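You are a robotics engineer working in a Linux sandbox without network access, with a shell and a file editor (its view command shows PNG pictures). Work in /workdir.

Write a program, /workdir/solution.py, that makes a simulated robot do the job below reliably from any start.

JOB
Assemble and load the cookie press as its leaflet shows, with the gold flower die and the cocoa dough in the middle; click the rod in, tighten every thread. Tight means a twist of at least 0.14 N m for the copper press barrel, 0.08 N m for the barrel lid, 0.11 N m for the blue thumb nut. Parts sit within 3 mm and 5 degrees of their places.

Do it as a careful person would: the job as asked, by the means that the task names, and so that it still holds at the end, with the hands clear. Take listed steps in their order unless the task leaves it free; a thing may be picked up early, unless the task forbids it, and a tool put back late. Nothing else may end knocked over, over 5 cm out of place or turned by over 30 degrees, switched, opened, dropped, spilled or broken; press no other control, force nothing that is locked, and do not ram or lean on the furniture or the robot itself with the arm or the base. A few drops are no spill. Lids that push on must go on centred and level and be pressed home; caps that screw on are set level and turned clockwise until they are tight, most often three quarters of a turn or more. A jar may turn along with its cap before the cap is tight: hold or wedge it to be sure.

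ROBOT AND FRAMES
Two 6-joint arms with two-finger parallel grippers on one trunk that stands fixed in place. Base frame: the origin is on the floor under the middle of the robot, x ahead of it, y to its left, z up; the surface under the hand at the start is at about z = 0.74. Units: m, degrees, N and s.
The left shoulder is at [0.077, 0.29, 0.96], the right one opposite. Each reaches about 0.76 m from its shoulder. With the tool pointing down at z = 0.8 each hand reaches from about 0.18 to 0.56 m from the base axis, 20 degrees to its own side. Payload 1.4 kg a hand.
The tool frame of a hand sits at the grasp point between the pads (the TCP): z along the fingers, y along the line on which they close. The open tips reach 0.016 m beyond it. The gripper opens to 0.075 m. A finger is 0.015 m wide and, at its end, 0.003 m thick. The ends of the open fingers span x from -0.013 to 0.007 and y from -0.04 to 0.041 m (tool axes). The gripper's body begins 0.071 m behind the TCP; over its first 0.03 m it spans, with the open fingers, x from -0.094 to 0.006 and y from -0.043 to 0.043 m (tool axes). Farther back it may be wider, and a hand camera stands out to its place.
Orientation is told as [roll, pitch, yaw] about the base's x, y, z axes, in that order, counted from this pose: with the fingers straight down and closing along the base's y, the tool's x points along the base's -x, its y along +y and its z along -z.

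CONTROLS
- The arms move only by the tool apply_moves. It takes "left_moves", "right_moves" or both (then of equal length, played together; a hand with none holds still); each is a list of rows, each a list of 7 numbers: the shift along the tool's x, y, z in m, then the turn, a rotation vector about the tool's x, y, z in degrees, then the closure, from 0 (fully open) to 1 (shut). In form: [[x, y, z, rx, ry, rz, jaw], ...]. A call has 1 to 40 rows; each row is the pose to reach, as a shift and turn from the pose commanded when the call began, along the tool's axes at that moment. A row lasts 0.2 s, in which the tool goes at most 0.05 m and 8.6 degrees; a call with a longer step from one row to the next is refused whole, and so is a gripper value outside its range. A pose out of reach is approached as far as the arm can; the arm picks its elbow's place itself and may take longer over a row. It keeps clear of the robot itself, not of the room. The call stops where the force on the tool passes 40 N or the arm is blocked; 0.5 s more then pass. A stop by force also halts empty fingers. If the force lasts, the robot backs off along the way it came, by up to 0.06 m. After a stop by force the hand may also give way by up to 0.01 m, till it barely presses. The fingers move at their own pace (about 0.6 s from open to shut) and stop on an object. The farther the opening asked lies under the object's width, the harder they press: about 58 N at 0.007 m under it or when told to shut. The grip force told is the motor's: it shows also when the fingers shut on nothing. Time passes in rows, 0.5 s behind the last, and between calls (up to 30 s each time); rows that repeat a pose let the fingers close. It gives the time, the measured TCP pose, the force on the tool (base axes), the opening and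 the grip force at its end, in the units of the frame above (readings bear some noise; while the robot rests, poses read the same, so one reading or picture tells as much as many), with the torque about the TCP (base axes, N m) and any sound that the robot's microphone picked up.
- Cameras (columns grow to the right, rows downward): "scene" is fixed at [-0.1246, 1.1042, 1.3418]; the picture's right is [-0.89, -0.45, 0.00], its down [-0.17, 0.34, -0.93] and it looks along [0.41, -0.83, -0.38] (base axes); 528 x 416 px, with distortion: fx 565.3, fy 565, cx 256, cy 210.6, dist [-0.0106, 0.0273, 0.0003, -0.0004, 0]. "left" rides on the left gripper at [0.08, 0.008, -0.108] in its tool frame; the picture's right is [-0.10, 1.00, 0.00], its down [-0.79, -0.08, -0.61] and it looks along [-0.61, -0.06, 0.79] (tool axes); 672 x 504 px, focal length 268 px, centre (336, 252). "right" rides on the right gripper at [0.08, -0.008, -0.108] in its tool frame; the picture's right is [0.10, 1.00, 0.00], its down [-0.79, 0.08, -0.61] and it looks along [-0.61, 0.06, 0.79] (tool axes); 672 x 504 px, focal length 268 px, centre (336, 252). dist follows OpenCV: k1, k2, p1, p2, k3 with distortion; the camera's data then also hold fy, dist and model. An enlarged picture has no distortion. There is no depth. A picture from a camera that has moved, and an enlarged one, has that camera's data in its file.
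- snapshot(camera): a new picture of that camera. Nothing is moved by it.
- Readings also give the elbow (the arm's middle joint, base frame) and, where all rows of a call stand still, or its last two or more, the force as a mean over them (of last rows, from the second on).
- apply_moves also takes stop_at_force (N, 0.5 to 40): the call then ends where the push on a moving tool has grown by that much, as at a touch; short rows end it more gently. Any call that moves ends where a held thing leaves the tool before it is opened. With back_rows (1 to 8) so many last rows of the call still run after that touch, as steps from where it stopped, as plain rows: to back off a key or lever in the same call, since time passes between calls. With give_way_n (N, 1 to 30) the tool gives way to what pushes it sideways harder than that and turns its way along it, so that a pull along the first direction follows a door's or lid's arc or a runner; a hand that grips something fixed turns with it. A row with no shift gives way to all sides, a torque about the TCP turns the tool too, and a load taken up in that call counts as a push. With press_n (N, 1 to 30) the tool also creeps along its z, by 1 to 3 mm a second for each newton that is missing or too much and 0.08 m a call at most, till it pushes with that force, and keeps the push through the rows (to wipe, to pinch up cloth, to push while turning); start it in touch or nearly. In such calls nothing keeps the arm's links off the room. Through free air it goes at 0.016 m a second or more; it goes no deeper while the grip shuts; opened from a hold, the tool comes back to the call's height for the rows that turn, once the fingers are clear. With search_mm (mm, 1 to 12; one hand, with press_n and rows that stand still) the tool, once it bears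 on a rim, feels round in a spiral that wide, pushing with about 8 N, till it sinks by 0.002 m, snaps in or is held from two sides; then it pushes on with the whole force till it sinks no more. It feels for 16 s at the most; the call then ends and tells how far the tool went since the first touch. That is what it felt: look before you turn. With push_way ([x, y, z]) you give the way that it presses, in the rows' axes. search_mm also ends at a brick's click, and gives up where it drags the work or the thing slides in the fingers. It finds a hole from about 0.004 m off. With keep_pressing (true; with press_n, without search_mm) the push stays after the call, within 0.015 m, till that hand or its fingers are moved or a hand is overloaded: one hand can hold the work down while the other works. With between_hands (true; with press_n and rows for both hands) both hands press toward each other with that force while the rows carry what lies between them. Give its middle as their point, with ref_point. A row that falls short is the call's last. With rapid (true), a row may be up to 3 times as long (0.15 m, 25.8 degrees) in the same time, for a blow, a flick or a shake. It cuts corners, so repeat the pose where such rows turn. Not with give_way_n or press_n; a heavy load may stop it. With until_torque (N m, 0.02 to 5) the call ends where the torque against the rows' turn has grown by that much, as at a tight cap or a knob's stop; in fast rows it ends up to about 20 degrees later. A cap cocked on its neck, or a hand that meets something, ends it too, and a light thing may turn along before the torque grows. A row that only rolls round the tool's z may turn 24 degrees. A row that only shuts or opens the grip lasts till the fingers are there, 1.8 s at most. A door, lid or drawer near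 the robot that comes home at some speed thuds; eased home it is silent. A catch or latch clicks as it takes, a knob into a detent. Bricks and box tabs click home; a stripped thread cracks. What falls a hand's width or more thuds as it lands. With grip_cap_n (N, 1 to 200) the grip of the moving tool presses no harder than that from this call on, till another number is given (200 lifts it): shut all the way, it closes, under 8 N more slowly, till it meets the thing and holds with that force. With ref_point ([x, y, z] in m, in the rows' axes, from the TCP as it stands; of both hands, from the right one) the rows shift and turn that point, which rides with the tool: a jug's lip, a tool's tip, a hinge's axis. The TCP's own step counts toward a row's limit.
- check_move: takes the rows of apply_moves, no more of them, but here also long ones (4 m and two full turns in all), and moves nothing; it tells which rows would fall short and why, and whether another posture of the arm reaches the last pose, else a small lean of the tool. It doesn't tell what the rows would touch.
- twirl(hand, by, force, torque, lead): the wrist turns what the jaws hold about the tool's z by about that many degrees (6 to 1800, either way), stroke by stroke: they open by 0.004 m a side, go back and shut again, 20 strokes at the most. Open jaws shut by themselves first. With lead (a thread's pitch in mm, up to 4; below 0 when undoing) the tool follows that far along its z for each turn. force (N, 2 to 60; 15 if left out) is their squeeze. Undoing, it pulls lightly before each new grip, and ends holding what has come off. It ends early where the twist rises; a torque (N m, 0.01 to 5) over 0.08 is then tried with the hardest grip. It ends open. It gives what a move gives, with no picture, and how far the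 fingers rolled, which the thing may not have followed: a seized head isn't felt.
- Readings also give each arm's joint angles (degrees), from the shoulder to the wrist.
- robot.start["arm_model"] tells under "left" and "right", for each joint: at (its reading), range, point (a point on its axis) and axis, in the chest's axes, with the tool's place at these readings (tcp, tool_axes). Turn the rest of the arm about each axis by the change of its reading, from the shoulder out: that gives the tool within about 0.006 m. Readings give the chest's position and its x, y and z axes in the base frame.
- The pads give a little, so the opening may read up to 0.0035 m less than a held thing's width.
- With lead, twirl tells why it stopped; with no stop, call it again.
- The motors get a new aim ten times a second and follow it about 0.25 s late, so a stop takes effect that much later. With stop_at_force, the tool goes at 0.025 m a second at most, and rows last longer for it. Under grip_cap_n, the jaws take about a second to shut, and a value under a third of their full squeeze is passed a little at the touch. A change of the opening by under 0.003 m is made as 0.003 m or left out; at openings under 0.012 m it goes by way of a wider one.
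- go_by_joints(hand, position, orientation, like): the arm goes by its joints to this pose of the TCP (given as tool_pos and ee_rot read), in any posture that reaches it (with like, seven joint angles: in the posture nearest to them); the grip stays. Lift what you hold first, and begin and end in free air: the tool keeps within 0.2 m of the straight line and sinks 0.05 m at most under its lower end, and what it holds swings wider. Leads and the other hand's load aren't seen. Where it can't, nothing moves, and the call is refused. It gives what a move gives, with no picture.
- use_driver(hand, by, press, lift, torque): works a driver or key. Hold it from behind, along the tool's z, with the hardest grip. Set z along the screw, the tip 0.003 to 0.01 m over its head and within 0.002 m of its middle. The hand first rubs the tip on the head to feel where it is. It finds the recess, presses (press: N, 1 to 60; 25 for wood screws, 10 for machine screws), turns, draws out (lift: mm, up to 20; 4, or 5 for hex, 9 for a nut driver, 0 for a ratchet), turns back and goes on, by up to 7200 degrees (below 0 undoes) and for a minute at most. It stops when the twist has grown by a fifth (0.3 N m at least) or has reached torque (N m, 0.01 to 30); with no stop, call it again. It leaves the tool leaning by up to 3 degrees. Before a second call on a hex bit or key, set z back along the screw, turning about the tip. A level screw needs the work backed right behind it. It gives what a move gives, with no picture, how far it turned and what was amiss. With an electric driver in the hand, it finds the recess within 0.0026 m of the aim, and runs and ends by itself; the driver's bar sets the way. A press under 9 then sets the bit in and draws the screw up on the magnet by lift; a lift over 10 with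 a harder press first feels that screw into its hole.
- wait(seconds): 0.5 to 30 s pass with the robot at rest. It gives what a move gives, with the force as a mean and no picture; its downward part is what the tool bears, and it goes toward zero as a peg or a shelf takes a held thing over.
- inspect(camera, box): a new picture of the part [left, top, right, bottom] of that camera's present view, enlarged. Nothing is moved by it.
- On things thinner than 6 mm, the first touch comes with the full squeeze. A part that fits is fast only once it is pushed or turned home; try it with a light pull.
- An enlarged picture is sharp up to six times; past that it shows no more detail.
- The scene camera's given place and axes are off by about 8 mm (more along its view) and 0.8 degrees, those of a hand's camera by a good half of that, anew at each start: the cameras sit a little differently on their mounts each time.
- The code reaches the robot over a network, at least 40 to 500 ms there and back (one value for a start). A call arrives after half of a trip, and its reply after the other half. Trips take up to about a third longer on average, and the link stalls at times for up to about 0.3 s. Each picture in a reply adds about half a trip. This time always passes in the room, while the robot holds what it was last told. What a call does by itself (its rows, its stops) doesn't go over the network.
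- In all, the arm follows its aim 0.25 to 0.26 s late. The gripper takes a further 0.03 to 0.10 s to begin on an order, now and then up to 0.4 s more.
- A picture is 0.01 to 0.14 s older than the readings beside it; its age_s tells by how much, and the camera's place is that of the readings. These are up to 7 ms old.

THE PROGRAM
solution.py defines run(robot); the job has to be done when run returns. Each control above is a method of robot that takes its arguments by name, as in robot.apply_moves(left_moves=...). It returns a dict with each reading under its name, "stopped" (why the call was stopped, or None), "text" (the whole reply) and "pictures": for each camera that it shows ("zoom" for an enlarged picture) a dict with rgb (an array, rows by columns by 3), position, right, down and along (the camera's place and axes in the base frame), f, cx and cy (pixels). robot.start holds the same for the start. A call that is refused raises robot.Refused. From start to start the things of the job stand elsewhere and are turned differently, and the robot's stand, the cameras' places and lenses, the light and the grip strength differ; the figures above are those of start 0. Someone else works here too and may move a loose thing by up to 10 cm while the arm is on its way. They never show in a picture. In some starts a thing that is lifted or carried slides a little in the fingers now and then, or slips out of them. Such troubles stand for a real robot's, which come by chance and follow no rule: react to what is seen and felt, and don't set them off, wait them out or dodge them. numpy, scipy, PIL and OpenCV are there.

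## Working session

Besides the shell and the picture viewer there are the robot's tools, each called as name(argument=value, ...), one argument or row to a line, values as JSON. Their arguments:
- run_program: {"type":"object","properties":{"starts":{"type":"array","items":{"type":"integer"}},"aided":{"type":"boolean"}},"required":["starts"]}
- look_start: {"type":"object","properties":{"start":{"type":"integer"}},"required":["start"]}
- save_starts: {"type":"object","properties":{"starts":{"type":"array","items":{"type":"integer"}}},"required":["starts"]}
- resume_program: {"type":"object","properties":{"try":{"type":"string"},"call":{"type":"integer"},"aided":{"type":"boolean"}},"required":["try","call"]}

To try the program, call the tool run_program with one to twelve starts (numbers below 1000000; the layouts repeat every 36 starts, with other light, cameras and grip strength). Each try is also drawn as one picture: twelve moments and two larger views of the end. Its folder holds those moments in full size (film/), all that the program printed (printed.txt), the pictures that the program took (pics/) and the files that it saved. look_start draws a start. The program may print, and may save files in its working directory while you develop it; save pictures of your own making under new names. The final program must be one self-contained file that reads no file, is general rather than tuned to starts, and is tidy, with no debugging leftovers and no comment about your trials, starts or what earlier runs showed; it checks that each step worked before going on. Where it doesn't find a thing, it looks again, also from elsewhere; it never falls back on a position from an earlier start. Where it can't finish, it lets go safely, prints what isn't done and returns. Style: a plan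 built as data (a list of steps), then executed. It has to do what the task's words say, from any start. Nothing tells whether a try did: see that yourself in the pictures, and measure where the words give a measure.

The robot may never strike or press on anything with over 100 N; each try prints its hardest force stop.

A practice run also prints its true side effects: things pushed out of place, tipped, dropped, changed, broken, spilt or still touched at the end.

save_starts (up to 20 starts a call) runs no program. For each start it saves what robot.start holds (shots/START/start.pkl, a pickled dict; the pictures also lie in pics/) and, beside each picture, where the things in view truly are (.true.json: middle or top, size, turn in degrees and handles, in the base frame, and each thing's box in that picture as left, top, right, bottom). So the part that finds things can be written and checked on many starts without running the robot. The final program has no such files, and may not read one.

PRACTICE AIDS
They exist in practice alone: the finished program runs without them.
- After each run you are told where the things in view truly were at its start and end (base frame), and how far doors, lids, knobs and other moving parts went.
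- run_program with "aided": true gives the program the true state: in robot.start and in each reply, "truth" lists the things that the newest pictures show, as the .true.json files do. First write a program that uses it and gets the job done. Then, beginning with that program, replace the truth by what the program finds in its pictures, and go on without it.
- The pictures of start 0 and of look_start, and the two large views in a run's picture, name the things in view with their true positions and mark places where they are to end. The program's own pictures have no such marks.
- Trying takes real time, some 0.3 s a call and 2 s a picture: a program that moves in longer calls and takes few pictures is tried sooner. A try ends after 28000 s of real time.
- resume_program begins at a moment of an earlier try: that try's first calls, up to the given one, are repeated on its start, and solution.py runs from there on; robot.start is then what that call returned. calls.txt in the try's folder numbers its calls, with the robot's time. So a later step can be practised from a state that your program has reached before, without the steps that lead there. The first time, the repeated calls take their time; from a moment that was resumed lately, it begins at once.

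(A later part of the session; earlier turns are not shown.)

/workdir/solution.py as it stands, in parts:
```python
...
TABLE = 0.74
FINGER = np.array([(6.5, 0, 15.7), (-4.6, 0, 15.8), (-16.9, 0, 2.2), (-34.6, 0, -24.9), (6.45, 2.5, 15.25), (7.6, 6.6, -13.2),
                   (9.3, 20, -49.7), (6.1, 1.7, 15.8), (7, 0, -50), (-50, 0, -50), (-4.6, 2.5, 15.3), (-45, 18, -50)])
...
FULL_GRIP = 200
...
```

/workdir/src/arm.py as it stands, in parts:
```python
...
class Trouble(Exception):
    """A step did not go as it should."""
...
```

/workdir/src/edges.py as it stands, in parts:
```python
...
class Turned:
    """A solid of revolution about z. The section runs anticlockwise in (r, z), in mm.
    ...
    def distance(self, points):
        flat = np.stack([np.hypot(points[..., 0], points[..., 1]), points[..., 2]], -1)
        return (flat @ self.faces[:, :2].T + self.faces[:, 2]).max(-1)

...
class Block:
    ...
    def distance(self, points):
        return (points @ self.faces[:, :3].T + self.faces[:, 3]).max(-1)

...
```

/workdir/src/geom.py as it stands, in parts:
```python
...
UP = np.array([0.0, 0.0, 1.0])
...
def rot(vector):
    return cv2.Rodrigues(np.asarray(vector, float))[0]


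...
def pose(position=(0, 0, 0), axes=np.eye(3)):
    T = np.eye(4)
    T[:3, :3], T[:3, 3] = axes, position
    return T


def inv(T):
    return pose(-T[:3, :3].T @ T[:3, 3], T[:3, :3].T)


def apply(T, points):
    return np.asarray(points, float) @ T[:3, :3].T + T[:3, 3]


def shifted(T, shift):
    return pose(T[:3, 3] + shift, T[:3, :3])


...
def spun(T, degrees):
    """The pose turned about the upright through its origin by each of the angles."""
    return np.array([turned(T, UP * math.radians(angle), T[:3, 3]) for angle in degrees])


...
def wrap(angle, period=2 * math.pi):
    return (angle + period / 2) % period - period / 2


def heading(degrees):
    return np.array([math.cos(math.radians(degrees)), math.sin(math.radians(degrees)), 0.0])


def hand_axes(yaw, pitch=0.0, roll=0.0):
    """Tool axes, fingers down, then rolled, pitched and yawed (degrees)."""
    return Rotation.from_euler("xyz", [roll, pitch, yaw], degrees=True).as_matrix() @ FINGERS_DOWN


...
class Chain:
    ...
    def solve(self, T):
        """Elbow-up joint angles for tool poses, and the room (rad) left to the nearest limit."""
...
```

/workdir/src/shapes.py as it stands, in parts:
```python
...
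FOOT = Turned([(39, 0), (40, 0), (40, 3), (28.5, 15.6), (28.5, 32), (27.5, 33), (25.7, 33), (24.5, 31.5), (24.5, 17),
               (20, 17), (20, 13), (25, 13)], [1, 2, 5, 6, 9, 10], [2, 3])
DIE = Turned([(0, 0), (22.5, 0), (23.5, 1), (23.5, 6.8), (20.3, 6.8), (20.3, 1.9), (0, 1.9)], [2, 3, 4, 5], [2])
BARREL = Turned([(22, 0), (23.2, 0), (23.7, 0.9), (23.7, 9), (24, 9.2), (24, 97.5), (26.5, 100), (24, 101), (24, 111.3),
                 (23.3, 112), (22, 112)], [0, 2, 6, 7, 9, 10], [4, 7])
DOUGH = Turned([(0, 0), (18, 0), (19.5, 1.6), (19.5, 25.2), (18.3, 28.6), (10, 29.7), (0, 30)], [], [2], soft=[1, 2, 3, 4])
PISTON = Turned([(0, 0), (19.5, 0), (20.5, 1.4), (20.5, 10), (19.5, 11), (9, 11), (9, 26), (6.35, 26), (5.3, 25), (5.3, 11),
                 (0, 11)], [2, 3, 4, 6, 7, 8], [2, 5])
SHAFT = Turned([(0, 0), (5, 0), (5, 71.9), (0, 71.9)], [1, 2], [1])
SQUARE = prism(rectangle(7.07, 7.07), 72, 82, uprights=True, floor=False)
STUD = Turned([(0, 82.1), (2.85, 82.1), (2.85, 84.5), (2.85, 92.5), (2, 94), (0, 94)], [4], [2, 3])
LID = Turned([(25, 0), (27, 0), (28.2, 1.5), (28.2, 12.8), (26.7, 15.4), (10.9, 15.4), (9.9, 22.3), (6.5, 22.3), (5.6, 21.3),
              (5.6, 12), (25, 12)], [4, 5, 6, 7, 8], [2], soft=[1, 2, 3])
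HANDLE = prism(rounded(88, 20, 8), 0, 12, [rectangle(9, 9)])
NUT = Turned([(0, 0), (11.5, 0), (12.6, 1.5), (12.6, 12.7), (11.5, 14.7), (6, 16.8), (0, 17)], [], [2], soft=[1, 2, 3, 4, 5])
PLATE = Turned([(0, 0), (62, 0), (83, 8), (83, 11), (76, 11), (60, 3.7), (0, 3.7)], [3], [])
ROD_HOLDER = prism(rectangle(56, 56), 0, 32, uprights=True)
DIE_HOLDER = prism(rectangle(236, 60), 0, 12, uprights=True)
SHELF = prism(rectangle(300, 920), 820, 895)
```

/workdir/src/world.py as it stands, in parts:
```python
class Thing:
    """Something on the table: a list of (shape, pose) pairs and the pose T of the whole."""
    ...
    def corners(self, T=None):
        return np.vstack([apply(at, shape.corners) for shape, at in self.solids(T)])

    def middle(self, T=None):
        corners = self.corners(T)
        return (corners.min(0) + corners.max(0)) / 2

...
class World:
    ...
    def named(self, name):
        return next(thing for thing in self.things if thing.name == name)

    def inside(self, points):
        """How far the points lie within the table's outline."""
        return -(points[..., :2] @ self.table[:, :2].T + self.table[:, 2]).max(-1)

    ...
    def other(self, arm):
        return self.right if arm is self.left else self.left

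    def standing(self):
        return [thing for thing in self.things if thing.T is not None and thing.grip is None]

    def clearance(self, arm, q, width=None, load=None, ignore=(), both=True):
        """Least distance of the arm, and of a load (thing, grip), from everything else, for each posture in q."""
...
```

View /workdir/v/a.png

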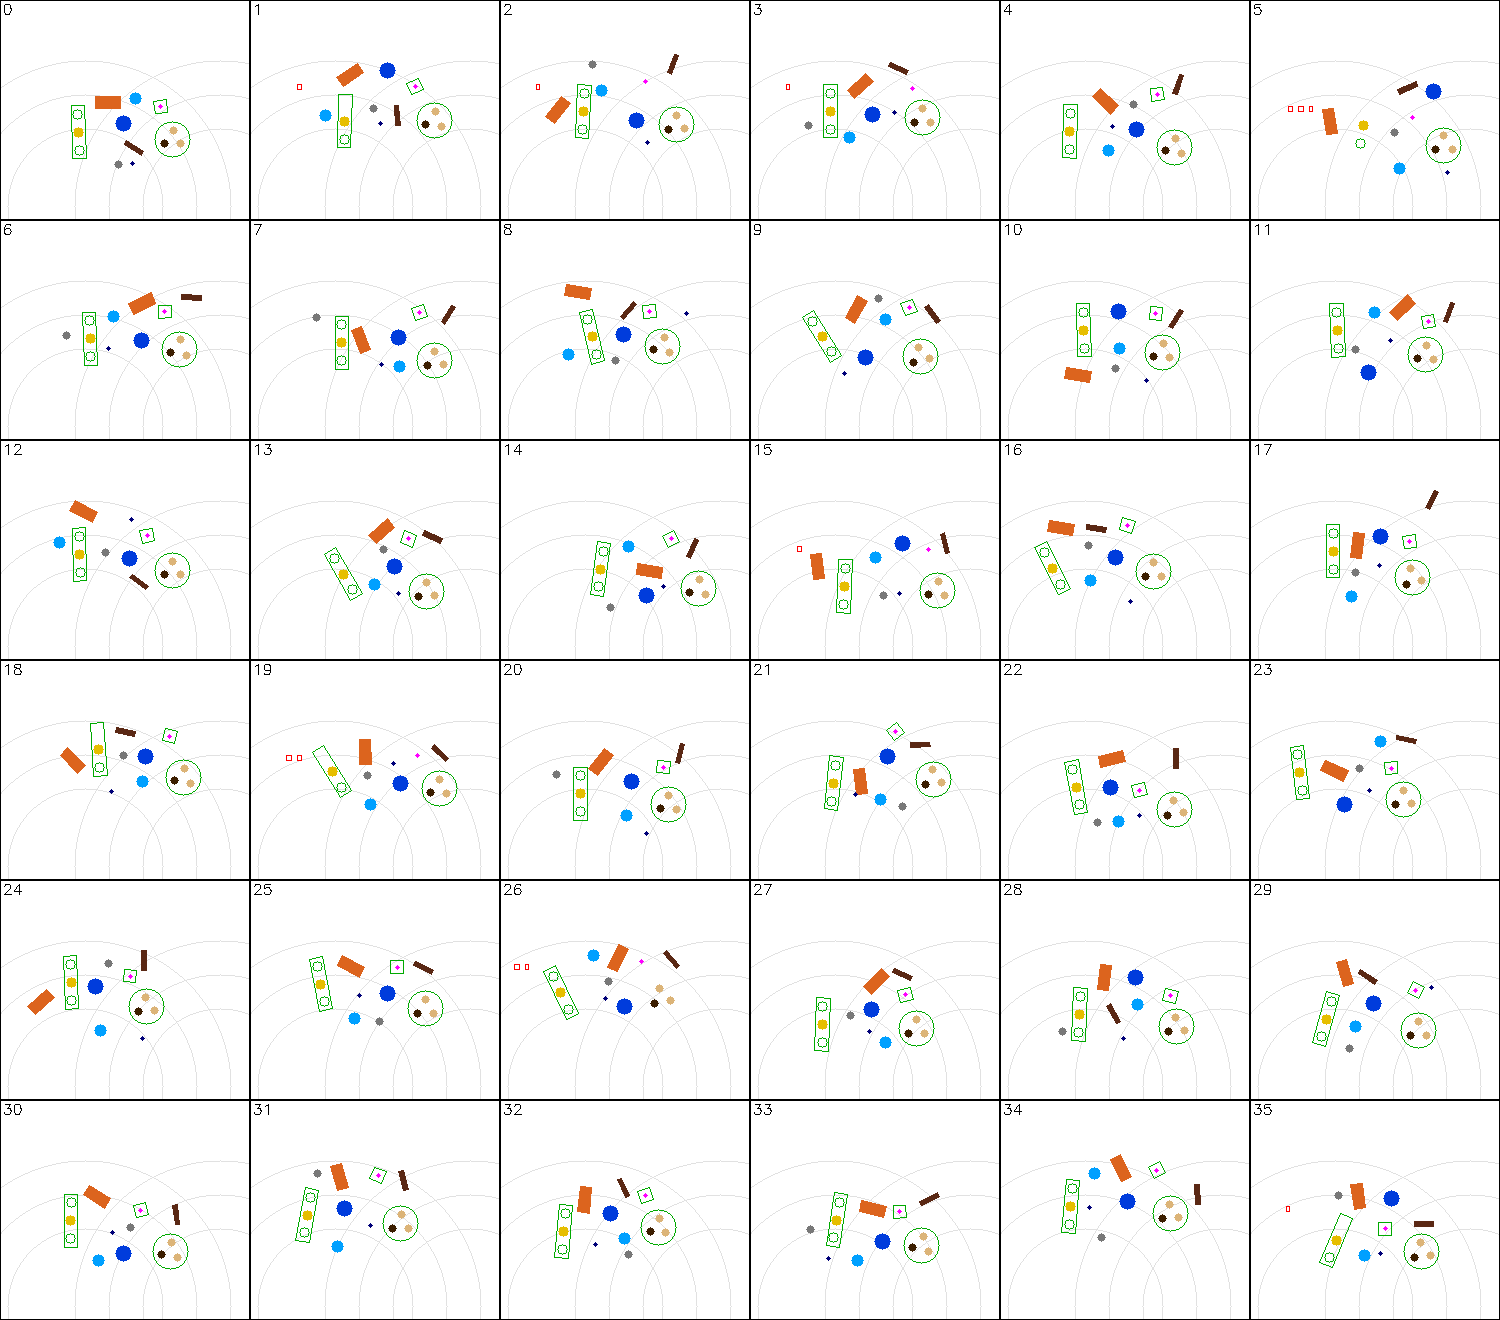

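```bash
cd /workdir && sed -n '/^def run/,$p' exp/m2.py exp/m3.py | head -40; echo ....; sed -n '/^def run/,$p' exp/m19.py;  sed -n '/^def run/,$p' exp/m15.py; ls runs | tail -15
```

```text
def run(robot):
    robot = begin(robot); H = load_state(); W = H.world; arm = W.left
    foot = named(W, 'foot'); b = named(W, 'barrel'); Y = range(0, 360, 10)
    b.T = pose([0.525, 0.194, 0.7652], rot(UP * math.radians(90)) @ rot([0, math.radians(88.5), 0])) @ pose([0, 0, -0.056])
    spot = pose([0.46, 0.12, 0.74])
    G, D = plan(H, arm, b, lying_grasps(range(10, 71, 5)), 0.05, spun(spot, Y), 0.03); say(G[:3, 3])
    arm.jaw = 0.1; W.travel(arm, shifted(b.T @ G, 0.05 * UP)); H.spot(arm, b, np.array([.005, .005, .001, .02, .02, .04]))
    H.take(arm, b, G, 0.05); say('width', arm.width, arm.squeeze)
    arm.slide(shifted(arm.tool, 0.06 * UP)); H.feel(arm, arm.picture(H.frame(b, 0.005)))
    W.travel(arm, shifted(D, 0.03 * UP) @ inv(b.grip)); H.feel(arm, arm.picture(H.frame(b, 0.005)))
    arm.slide(shifted(D, 0.004 * UP) @ inv(b.grip), within=0.001)
    say('left', H.lower(arm, 0.007) * 1000, arm.force)
    H.let_go(arm, 0.07, 0.02); tell_truth('barrel'); b.T = pose([*b.T[:2, 3], 0.74]); H.spot(arm, b)
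    save_state(H, 'stood')
    for yaw, h in ((-20, 0.10), (-80, 0.135), (40, 0.15)):
        W.travel(arm, pose(b.T[:3, 3] + h * UP - 0.06 * heading(yaw), hand_axes(yaw, -15))); H.spot(arm, b)
    G, D = plan(H, arm, b, upright_grasps(b, PARTS['barrel'], Y, (0,)), 0.025, spun(shifted(foot.T, 0.036 * UP), Y), 0.015, ignore=(foot,))
    H.take(arm, b, G, 0.025); say('width', arm.width, arm.squeeze)
    arm.slide(shifted(arm.tool, 0.045 * UP))
    W.travel(arm, shifted(D, 0.012 * UP) @ inv(b.grip))
    H.centre(arm, foot, 0.038); tell_truth('foot', 'barrel')
    save_state(H, 'over')
    say('left', H.lower(arm, 0.018) * 1000, arm.force, W.pose_of(b)[:3, 3] * 1000); tell_truth('foot', 'barrel')
    save_state(H, 'in')
def plan(H, arm, thing, grasps, rise, places, rise2, ignore=()):
    part = PARTS[thing.name]
    c1 = H.awkwardness(arm, thing.T @ grasps, rise, part.opening, ignore=(thing,) + tuple(ignore))
    best = None
    for k in np.argsort(c1)[:12]:
        if not np.isfinite(c1[k]): break
        c2 = H.awkwardness(arm, places @ grasps[k], rise2, part.opening, ignore=(thing,) + tuple(ignore))
        if best is None or c1[k] + c2.min() < best[0]: best = c1[k] + c2.min(), grasps[k], places[c2.argmin()]
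    say('plan', thing.name, '%.2f' % best[0], rpy((thing.T @ best[1])[:3, :3]), rpy((best[2] @ best[1])[:3, :3]))
    return best[1:]
def named(W, n): return [t for t in W.things if t.name == n][0]
def run(robot):
    robot = begin(robot); H = load_state(); W = H.world; arm = W.left; rng = np.random.default_rng(1)
    T = pose([0.345, 0.19, 0.80], hand_axes(-20, 0)); W.travel(arm, T)
    for mode in ('joints', 'force', 'long', 'one'):
        robot.note('mode', mode)
....
def run(robot):
    robot = begin(robot); H = load_state(); W = H.world; arm = W.left; global VERBOSE
    press = named(W, 'foot'); piston = named(W, 'piston'); rod = named(W, 'rod'); part = PARTS['rod']; Y = range(0, 360, 15)
    G, D = plan(H, arm, rod, upright_grasps(rod, part, Y, (0, 10, 20, 30, 40)), 0.06, spun(shifted(piston.T, 0.012 * UP), Y), 0.03, ignore=())
    H.take(arm, rod, G, 0.06)
    arm.slide(shifted(arm.tool, 0.05 * UP), speed=0.004); H.feel(arm, arm.picture(H.frame(rod, 0.005)))
    W.travel(arm, shifted(D, 0.03 * UP) @ inv(rod.grip)); H.spot(arm, piston)
    H.centre(arm, piston, 0.030, 0.0006); tell_truth('rod', 'piston'); T = W.pose_of(rod); pt = rod.grip[:3, 3]
    say(T[:3, 3] * 1000, piston.T[:3, 3] * 1000, np.degrees(swing(UP, T[:3, 2])))
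    at = lambda h: pose(apply(piston.T, [0, 0, h]), rot(swing(T[:3, 2], UP)) @ T[:3, :3]) @ inv(rod.grip)
    for h in np.arange(0.027, 0.006, -0.003):
        arm.follow(arm.line(at(h)), 0.002, learn=False); d = (W.pose_of(rod)[:3, 3] - piston.T[:3, 3]) * 1000
        say('%.0f' % (h * 1000), d, arm.force, heard(arm))
        if d[2] - h * 1000 > 3: break
    arm.set_jaw(0.04); arm.held = rod.grip = None; rod.T = pose(apply(piston.T, [0, 0, 0.013]), rod.T[:3, :3])
    arm.slide(shifted(arm.tool, 0.08 * UP)); arm.set_jaw(0.0751); tell_truth('rod', 'piston')
    pt = np.array([-0.044, 0, -0.071]); R = hand_axes(-35); top = apply(rod.T, [0, 0, 0.094])
    at = lambda h: pose(top + h * UP - R @ pt, R)
    arm.follow(arm.line(at(0.085)), 0.02); arm.slide(at(0.006), within=0.001, point=pt)
    save_state(H, 'palm')
    for h in np.arange(0.003, -0.02, -0.003):
        arm.follow(arm.line(at(h)), 0.002, learn=False); d = (apply(arm.tool, pt) - top) * 1000
        if d[2] - h * 1000 > 3 or heard(arm): break
    for F in np.arange(4, 27, 1):
        h = apply(arm.tool, pt)[2] - top[2]; q = arm.chain.solve(at(h))[0]; b = arm.bearing(q, pt, F)
        arm.send(np.array([q - arm.offsets + arm.sag + b + 0.5 * arm.friction * np.sign(b)] * 3))
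        say('F', F, (apply(arm.tool, pt) - top) * 1000, arm.force, heard(arm))
        if heard(arm): break
    arm.slide(at(0.09)); tell_truth('rod', 'piston')
    save_state(H, 'rod')
def run(robot):
    robot = begin(robot); H = load_state(); W = H.world; arm = W.left
    press = named(W, 'foot'); press.body = [b for b in press.body if b[0] not in (DOUGH, PISTON, DIE)]
    piston = Thing('piston', [PISTON], shifted(press.T, 0.108 * UP)); W.things.append(piston)
    thing = named(W, 'rod'); part = PARTS['rod']; Y = range(0, 360, 15)
    G, D = plan(H, arm, thing, upright_grasps(thing, part, Y, (0, 10, 20, 30, 40)), 0.06, spun(shifted(press.T, 0.12 * UP), Y), 0.03, ignore=())
    H.take(arm, thing, G, 0.06); say('width', arm.width, arm.squeeze, heard(arm))
    H.feel(arm, arm.picture(H.frame(thing, 0.02)))
    arm.slide(shifted(arm.tool, 0.05 * UP), speed=0.004); H.feel(arm, arm.picture(H.frame(thing, 0.005)))
    W.travel(arm, shifted(D, 0.03 * UP) @ inv(thing.grip))
    H.centre(arm, press, 0.142, 0.001)
    H.spot(arm, piston, np.array([.0015, .0015, .001, .01, .01, .01]))
    save_state(H, 'rodover')
    D = W.pose_of(thing); say(D[:3, 3] * 1000, piston.T[:3, 3] * 1000)
    arm.follow(arm.line(pose(apply(piston.T, [0, 0, 0.020]), D[:3, :3]) @ inv(thing.grip)), 0.003, learn=False)
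    say('in', W.pose_of(thing)[:3, 3] * 1000, arm.force, heard(arm)); arm.picture(H.frame(thing, 0.01)); tell_truth('rod', 'piston')
    for n in (5, 12, 20, 28):
        arm.send(np.array([arm.aim] * 8), press_n=n, push_way=(-arm.tool[2, :3]).tolist()); say(n, W.pose_of(thing)[:3, 3] * 1000, arm.force, heard(arm))
        if 'click' in arm.text: break
    tell_truth('rod', 'piston', 'honey')
    H.feel(arm, arm.picture(H.frame(thing, 0.01)))
    H.let_go(arm, 0.07); H.spot(arm, thing); tell_truth('rod', 'piston')
    save_state(H, 'rod')
056_start0
057_start0
058_start0
059_start1
059_start10
059_start11
059_start12
059_start2
059_start3
059_start4
059_start5
059_start6
059_start7
059_start8
059_start9
```

```bash
cd /workdir && cp -r src src_old && cat > src/parts.py <<'EOF'


def top_grasps(tip, leans):
    """Tool poses in an upright part's frame, with the lowest corner of the fingers at the height tip."""
    grasps = []
    for lean in leans:
        axes = hand_axes(0, -lean)
        pad = np.array([0.001 + 0.003 * math.sin(math.radians(lean)), 0, 0.012])
        grasps.append(pose([*-(axes @ pad)[:2], tip - (FINGER[:4] @ axes[2]).min() / 1000], axes))
    return np.array(grasps)


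def wall_grasps(leans):
    """Tool poses across the barrel's wall, as high as its collar and the palm allow."""
    pad = spatial.ConvexHull(FINGER[:, [0, 2]] / 1000).equations
    collar = np.array([(x, 0, 0.099) for x in np.linspace(-0.011, 0.011, 5)])
    grasps = []
    for lean in leans:
        for flip in (0, math.pi):
            axes = hand_axes(0, -lean) @ rot(flip * UP)
            for height in (0.072, 0.064, 0.056, 0.048):
                grasp = pose(height * UP - 0.001 * axes[:, 2], axes)
                beside = (apply(inv(grasp), collar)[:, [0, 2]] @ pad[:, :2].T + pad[:, 2]).max(1).min()
                if beside > 0.004 and apply(inv(grasp), BARREL.corners)[:, 2].min() > -0.06:
                    grasps.append(grasp)
                    break
    return np.array(grasps)


class Part:
    """How a part is handled. Lengths are given in mm, and heights are those of its bottom in the press.

    width, tip, force: where and how hard the fingers hold it (no force: it is brittle). lean: how far the hand may lean
    at the press. view: from how far ahead and aside the hand looks at the press. entry: where the part is lined up.
    release: between which heights it is let go. rest: where it then comes to lie."""

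    def __init__(self, shapes, width, tip, force, lean=45, view=(0, 0), entry=0, release=(0, 0), rest=0, rise=30, grasps=None):
        self.shapes, self.force, self.lean = shapes, force, lean
        self.width, self.tip, self.entry, self.rest, self.rise = np.array([width, tip, entry, rest, rise]) / 1000
        self.view, self.release = np.array([view, release]) / 1000
        self.opening = min(self.width + 0.016, 0.075)
        self.grasps = top_grasps(self.tip, (-10, 0, 10, 20, 27, 34, 40, 45)) if grasps is None else grasps
        self.leans = np.degrees(np.arccos(-self.grasps[:, 2, 2]))


class Thread:
    """A thread: its pitch and the seat of its part in mm, its turns, and the grip, push and twist that it is tightened with."""

    def __init__(self, pitch, seat, turns, force, push, twist):
        self.pitch, self.seat, self.turns, self.force, self.push, self.twist = pitch / 1000, seat / 1000, turns, force, push, twist


PARTS = {
    "foot": Part([FOOT], 57, 19, 30),
    "die": Part([DIE], 47, 2.5, 20, 20, (0, 60), 36.5, (30.5, 35), 17),
    "barrel": Part([BARREL], 48, 103.5, FULL_GRIP, 62, (0, 75), 36.5, (25, 34), 30, 50, wall_grasps(range(30, 141, 10))),
    "honey": Part([DOUGH], 39, 16, None, 34, (0, 50), 141, (124, 131)),
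    "cocoa": Part([DOUGH], 39, 16, None, 34, (0, 50), 141, (124, 131)),
    "piston": Part([PISTON], 18, 15, 25, 20, (0, 50), 141, (120, 130), 108.2),
    "rod": Part([SHAFT, SQUARE, STUD], 10, 45, FULL_GRIP, 45, (0, 15), 138, (123, 128.5), 121, 50),
    "lid": Part([LID], 56.4, 7, 30, 27, (40, 0), 204, (126, 134.5), 131),
    "handle": Part([HANDLE], 20, 2.5, 30, 27, (0, 28), 216.5, (194, 198.5), 191),
    "nut": Part([NUT], 25.4, 5, 25, 27, (28, 0), 216.5, (206, 211.7), 209.7),
}
THREADS = {"barrel": Thread(3, 23.8, 2, 40, 12, 0.25), "lid": Thread(3, 124.5, 2, 40, 12, 0.2), "nut": Thread(1, 203.5, 6, 22, 0, 0.2)}
STANDS = {"plate": [PLATE], "rod holder": [ROD_HOLDER], "die holder": [DIE_HOLDER], "other die": [DIE], "shelf": [SHELF]}
SHAPES = {**STANDS, **{name: part.shapes for name, part in PARTS.items()}}
BEDS = {"honey": {"plate": 0.0037}, "cocoa": {"plate": 0.0037}, "die": {"die holder": 0.02}, "die holder": {"die": 0, "other die": 0},
        "plate": {"honey": 0, "cocoa": 0}, "rod holder": {"rod": 0}}
WHOLE_PRESS = [Turned([(0, 0), (40, 0), (29, 16), (29, 147), (0, 147)], [], []), Turned([(0, 0), (12, 0), (12, 215), (0, 215)], [], [])]
EOF
cat > src/planner.py <<'EOF'


SPINS = np.arange(0, 360, 15)
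TURNS = spun(np.eye(4), SPINS)


def azimuth(way):
    return math.degrees(math.atan2(way[1], way[0]))


def handle_hold(yaw):
    """The pose, from the foot of the press, in which a level hand pointing that way holds an end of the handle."""
    axes = hand_axes(yaw, -92)
    return pose(0.1975 * UP - 0.034 * heading(yaw) - axes @ [0.001, 0, 0.01], axes)


class Move:
    """One way to carry a part: the arm, the part's pose as it is taken, the grasp, and the pose that it is brought to."""

    def __init__(self, cost, arm=None, start=None, grasp=None, end=None):
        self.cost, self.arm, self.start, self.grasp, self.end = cost, arm, start, grasp, end


class Planner:
    """Chooses arms, grasps and places."""

    def __init__(self, world):
        self.world = world
        self.site = None

    def awkwardness(self, arm, tools, rise, width, ignore=()):
        """A cost for each tool pose; infinite where it, or the pose that much above it, is out of the question."""
        flat = tools.reshape(-1, 4, 4)
        both = np.stack([flat, flat + pose(rise * UP) - np.eye(4)])
        q, room = arm.chain.solve(both)
        room = room.min(0)
        cost = np.full(len(flat), np.inf)
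        fit = np.flatnonzero((room > 0.05) & (flat[:, 2, 2] < 0.1))
        if len(fit):
            clear = self.world.clearance(arm, q[:, fit], width, ignore=ignore, alone=True).min(0)
            lean = np.degrees(np.arccos(-flat[fit, 2, 2].clip(-1, 1)))
            camera = (both[1, fit] @ arm.mount)[:, 0, 3]
            cost[fit] = np.where(clear > 0.003, (lean / 20) ** 2 + 0.02 / np.maximum(clear, 0.001) + 0.15 / room[fit]
                                 + 0.3 * q[0, fit, 5] ** 2 + 0.7 * (q[0, fit, 4] - math.pi / 2) ** 2
                                 + 100 * np.maximum(0.18 - camera, 0), np.inf)
        return cost.reshape(tools.shape[:-2])

    def handling(self, arm, thing, T):
        """For each of the part's grasps: the cost of holding it at T, and the turn of T about its own axis that is best for that.

        The handle is not round, but swings into line when the fingers close on it a little askew."""
        part = PARTS[thing.name]
        askew = np.abs(wrap(SPINS, 180)) * (thing.name == "handle")
        poses = T @ TURNS[askew <= 45]
        ignore = [thing] + [other for other in self.world.pressed if other.distance(thing.middle(T)) < 0.03]
        cost = self.awkwardness(arm, poses @ part.grasps[:, None], part.rise, opening_for(thing), ignore) + askew[askew <= 45] / 10
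        return cost.min(1), poses[cost.argmin(1)]

    def fitting(self, arm, thing, ends):
        """For each of the part's grasps: the cost of putting it into the press, and the best of the poses at its entry."""
        part = PARTS[thing.name]
        tools = ends @ part.grasps[:, None]
        cost = self.awkwardness(arm, tools, self.world.top() + 0.012 - ends[0, 2, 3] if thing.name == "lid" else 0.012,
                                part.opening, [thing] + self.world.pressed)
        cost[part.leans > part.lean + 0.5] = np.inf
        return cost.min(1), ends[cost.argmin(1)]

    def best_move(self, thing, starts, ends):
        """The cheapest pairing of what handling or fitting gave for each arm."""
        moves = [Move(here[k] + there[k], arm, start[k], grasp, end[k])
                 for arm, (here, start), (there, end) in zip(self.world.arms, starts, ends)
                 for k, grasp in enumerate(PARTS[thing.name].grasps)]
        return min(moves, key=lambda move: move.cost)

    def each_arm(self, method, *arguments):
        return [method(arm, *arguments) for arm in self.world.arms]

    def free_spots(self, thing, obstacles, margin, spacing):
        points = GRID[::spacing, ::spacing].reshape(-1, 2)
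        points = np.c_[points, np.full(len(points), TABLE + 0.003)]
        room = np.min([other.distance(points) for other in obstacles if other is not thing], 0)
        return points[(self.world.inside(points) > margin + 0.015) & (room > margin)] - 0.003 * UP

    def lies(self, thing, worker):
        """Poses on free spots of the table, handy for the working arm, in which a part can be left."""
        half = {"barrel": 0.03, "handle": 0.03}.get(thing.name, thing.body[0][0].radius)
        spots = self.free_spots(thing, self.world.standing(), half + 0.018, 6)
        spots = spots[np.linalg.norm(spots - self.site, axis=1) > 0.09 + half]
        far = [np.linalg.norm(spots - arm.base, axis=1) for arm in (worker, self.world.other(worker))]
        order, chosen = np.argsort(np.abs(far[0] - 0.4) + np.maximum(far[1] - 0.48, 0) * 0.5), []
        for spot in spots[order]:
            if len(chosen) < 14 and all(np.linalg.norm(spot - other) > 0.035 for other in chosen):
                chosen.append(spot)
        if thing.name not in ("barrel", "handle"):
            return [pose(spot) for spot in chosen]
        flat = LOOKS[thing.name].lies[0]
        found = [T @ flat for spot in chosen for T in spun(pose(spot), azimuth(worker.base - spot) + np.arange(-60, 61, 30))]
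        others = [other for other in self.world.standing() if other is not thing]
        return [T for T in found if min(other.distance(thing.corners(T)).min() for other in others) > 0.012
                and self.world.inside(thing.corners(T)).min() > 0.025]

    def detour(self, thing, worker, ends):
        """The best move to a free spot from which the part can then be brought to the ends; its cost counts both legs."""
        starts, best = self.each_arm(self.handling, thing, thing.T), Move(np.inf)
        for lie in self.lies(thing, worker):
            there = self.each_arm(self.handling, thing, lie)
            move = self.best_move(thing, starts, there)
            move.cost = 3.5 + 0.3 * move.cost + self.best_move(thing, there, ends).cost
            best = min(best, move, key=lambda move: move.cost)
        return best

    def sweep(self, arm, thing, point, other=None):
        """The widest range of yaws, clockwise, through which an upright hand can turn a part at a point.

        other gives the joint angles of the other arm if it is near."""
        yaws = azimuth(point - arm.base) + np.arange(140, -141, -5)
        q, room = arm.chain.solve(spun(pose(point), yaws) @ top_grasps(PARTS[thing.name].tip, [0])[0])
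        width = PARTS[thing.name].opening
        good = (room > 0.12) & (self.world.clearance(arm, q, width, ignore=[thing] + self.world.pressed, alone=True) > 0.012)
        if other is not None:
            good &= self.world.apart(arm, q, width, other, 0.02) > 0.012
        runs, count = ndimage.label(good)
        return yaws[runs == np.argmax(np.bincount(runs[good]))] if count else yaws[:0]

    def holds(self, worker, point, yaws):
        """For each way that the other hand may point in to hold the handle: the cost of that for screwing on the nut."""
        holder, nut = self.world.other(worker), self.world.named("nut")
        tools = np.array([[shifted(handle_hold(yaw), point - back * heading(yaw)) for yaw in yaws] for back in (0, 0.045)])
        q, room = holder.chain.solve(tools)
        cost = np.full(len(yaws), np.inf)
        for k in np.flatnonzero(room.min(0) > 0.06):
            if self.world.clearance(holder, q[:, k], 0.04, ignore=self.world.pressed, alone=True).min() > 0.012:
                strokes = self.sweep(worker, nut, point + PARTS["nut"].rest * UP, q[0, k])
                if len(strokes) > 10:
                    cost[k] = 80 / len(strokes) + 0.15 / room[:, k].min()
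        return cost

    def choose_site(self):
        """Where the press is built, by which arm, and the parts that have to be cleared away from there first."""
        world = self.world
        foot = world.named("foot")
        loose = [thing for thing in world.things if thing.name in ("barrel", "piston", "lid", "handle", "nut")]
        spots = self.free_spots(foot, [thing for thing in world.things if thing not in loose], 0.052, 4)
        crowd = sum(np.clip((0.1 - thing.distance(spots + 0.005 * UP)) / 0.03, 0, 1.5) for thing in loose)
        ranked = []
        for worker in world.arms:
            far = [np.linalg.norm((spots - arm.base)[:, :2], axis=1) for arm in (worker, world.other(worker))]
            cost = ((far[0] - 0.3) / 0.035) ** 2 + (np.maximum(0.54 - far[1], 0) / 0.03) ** 2 + (np.maximum(far[1] - 0.68, 0) / 0.03) ** 2
            cost += np.maximum(0.3 - spots[:, 0], 0) / 0.03 + np.maximum(0.08 - world.inside(spots), 0) / 0.02
            ranked += [(own + crowding, own, worker, spot) for own, crowding, spot in zip(cost, crowd, spots) if own < 8]
        best, tried = (np.inf,), []
        for _, cost, worker, spot in sorted(ranked, key=lambda entry: entry[0]):
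            if len(tried) == 14 or any(np.linalg.norm(spot - other) < 0.02 for other in tried):
                continue
            tried.append(spot)
            cost += self.holds(worker, spot, np.arange(-180, 180, 10)).min()
            cost += 0.3 * self.awkwardness(worker, spun(pose(spot), SPINS) @ PARTS["foot"].grasps[1], 0.03, 0.073, loose + [foot]).min()
            ghost, in_the_way = Thing("press", pose(spot), WHOLE_PRESS), []
            world.things[world.things.index(foot)] = ghost
            for thing in world.things:
                if thing.name in PARTS and np.isfinite(cost):
                    ghost.body = ghost.body[:0] + [(shape, np.eye(4)) for shape in ([FOOT] if thing.name in ("die", "barrel") else WHOLE_PRESS)]
                    reach = min(costs.min() for costs, _ in self.each_arm(self.handling, thing, thing.T))
                    if thing in loose and (reach > 14 or thing.distance(spot + 0.005 * UP) < 0.062):
                        in_the_way.append(thing)
                    cost += 4 if thing in in_the_way else 0.4 * reach
            world.things[world.things.index(ghost)] = foot
            best = min(best, (cost, spot, worker, in_the_way), key=lambda entry: entry[0])
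        if not np.isfinite(best[0]):
            raise Trouble("there is no room to build the press")
        self.site = best[1]
        return best[2:]


def opening_for(thing):
    return 0.05 if thing.name == "handle" else PARTS[thing.name].opening
EOF
```

```text
(no output)
```

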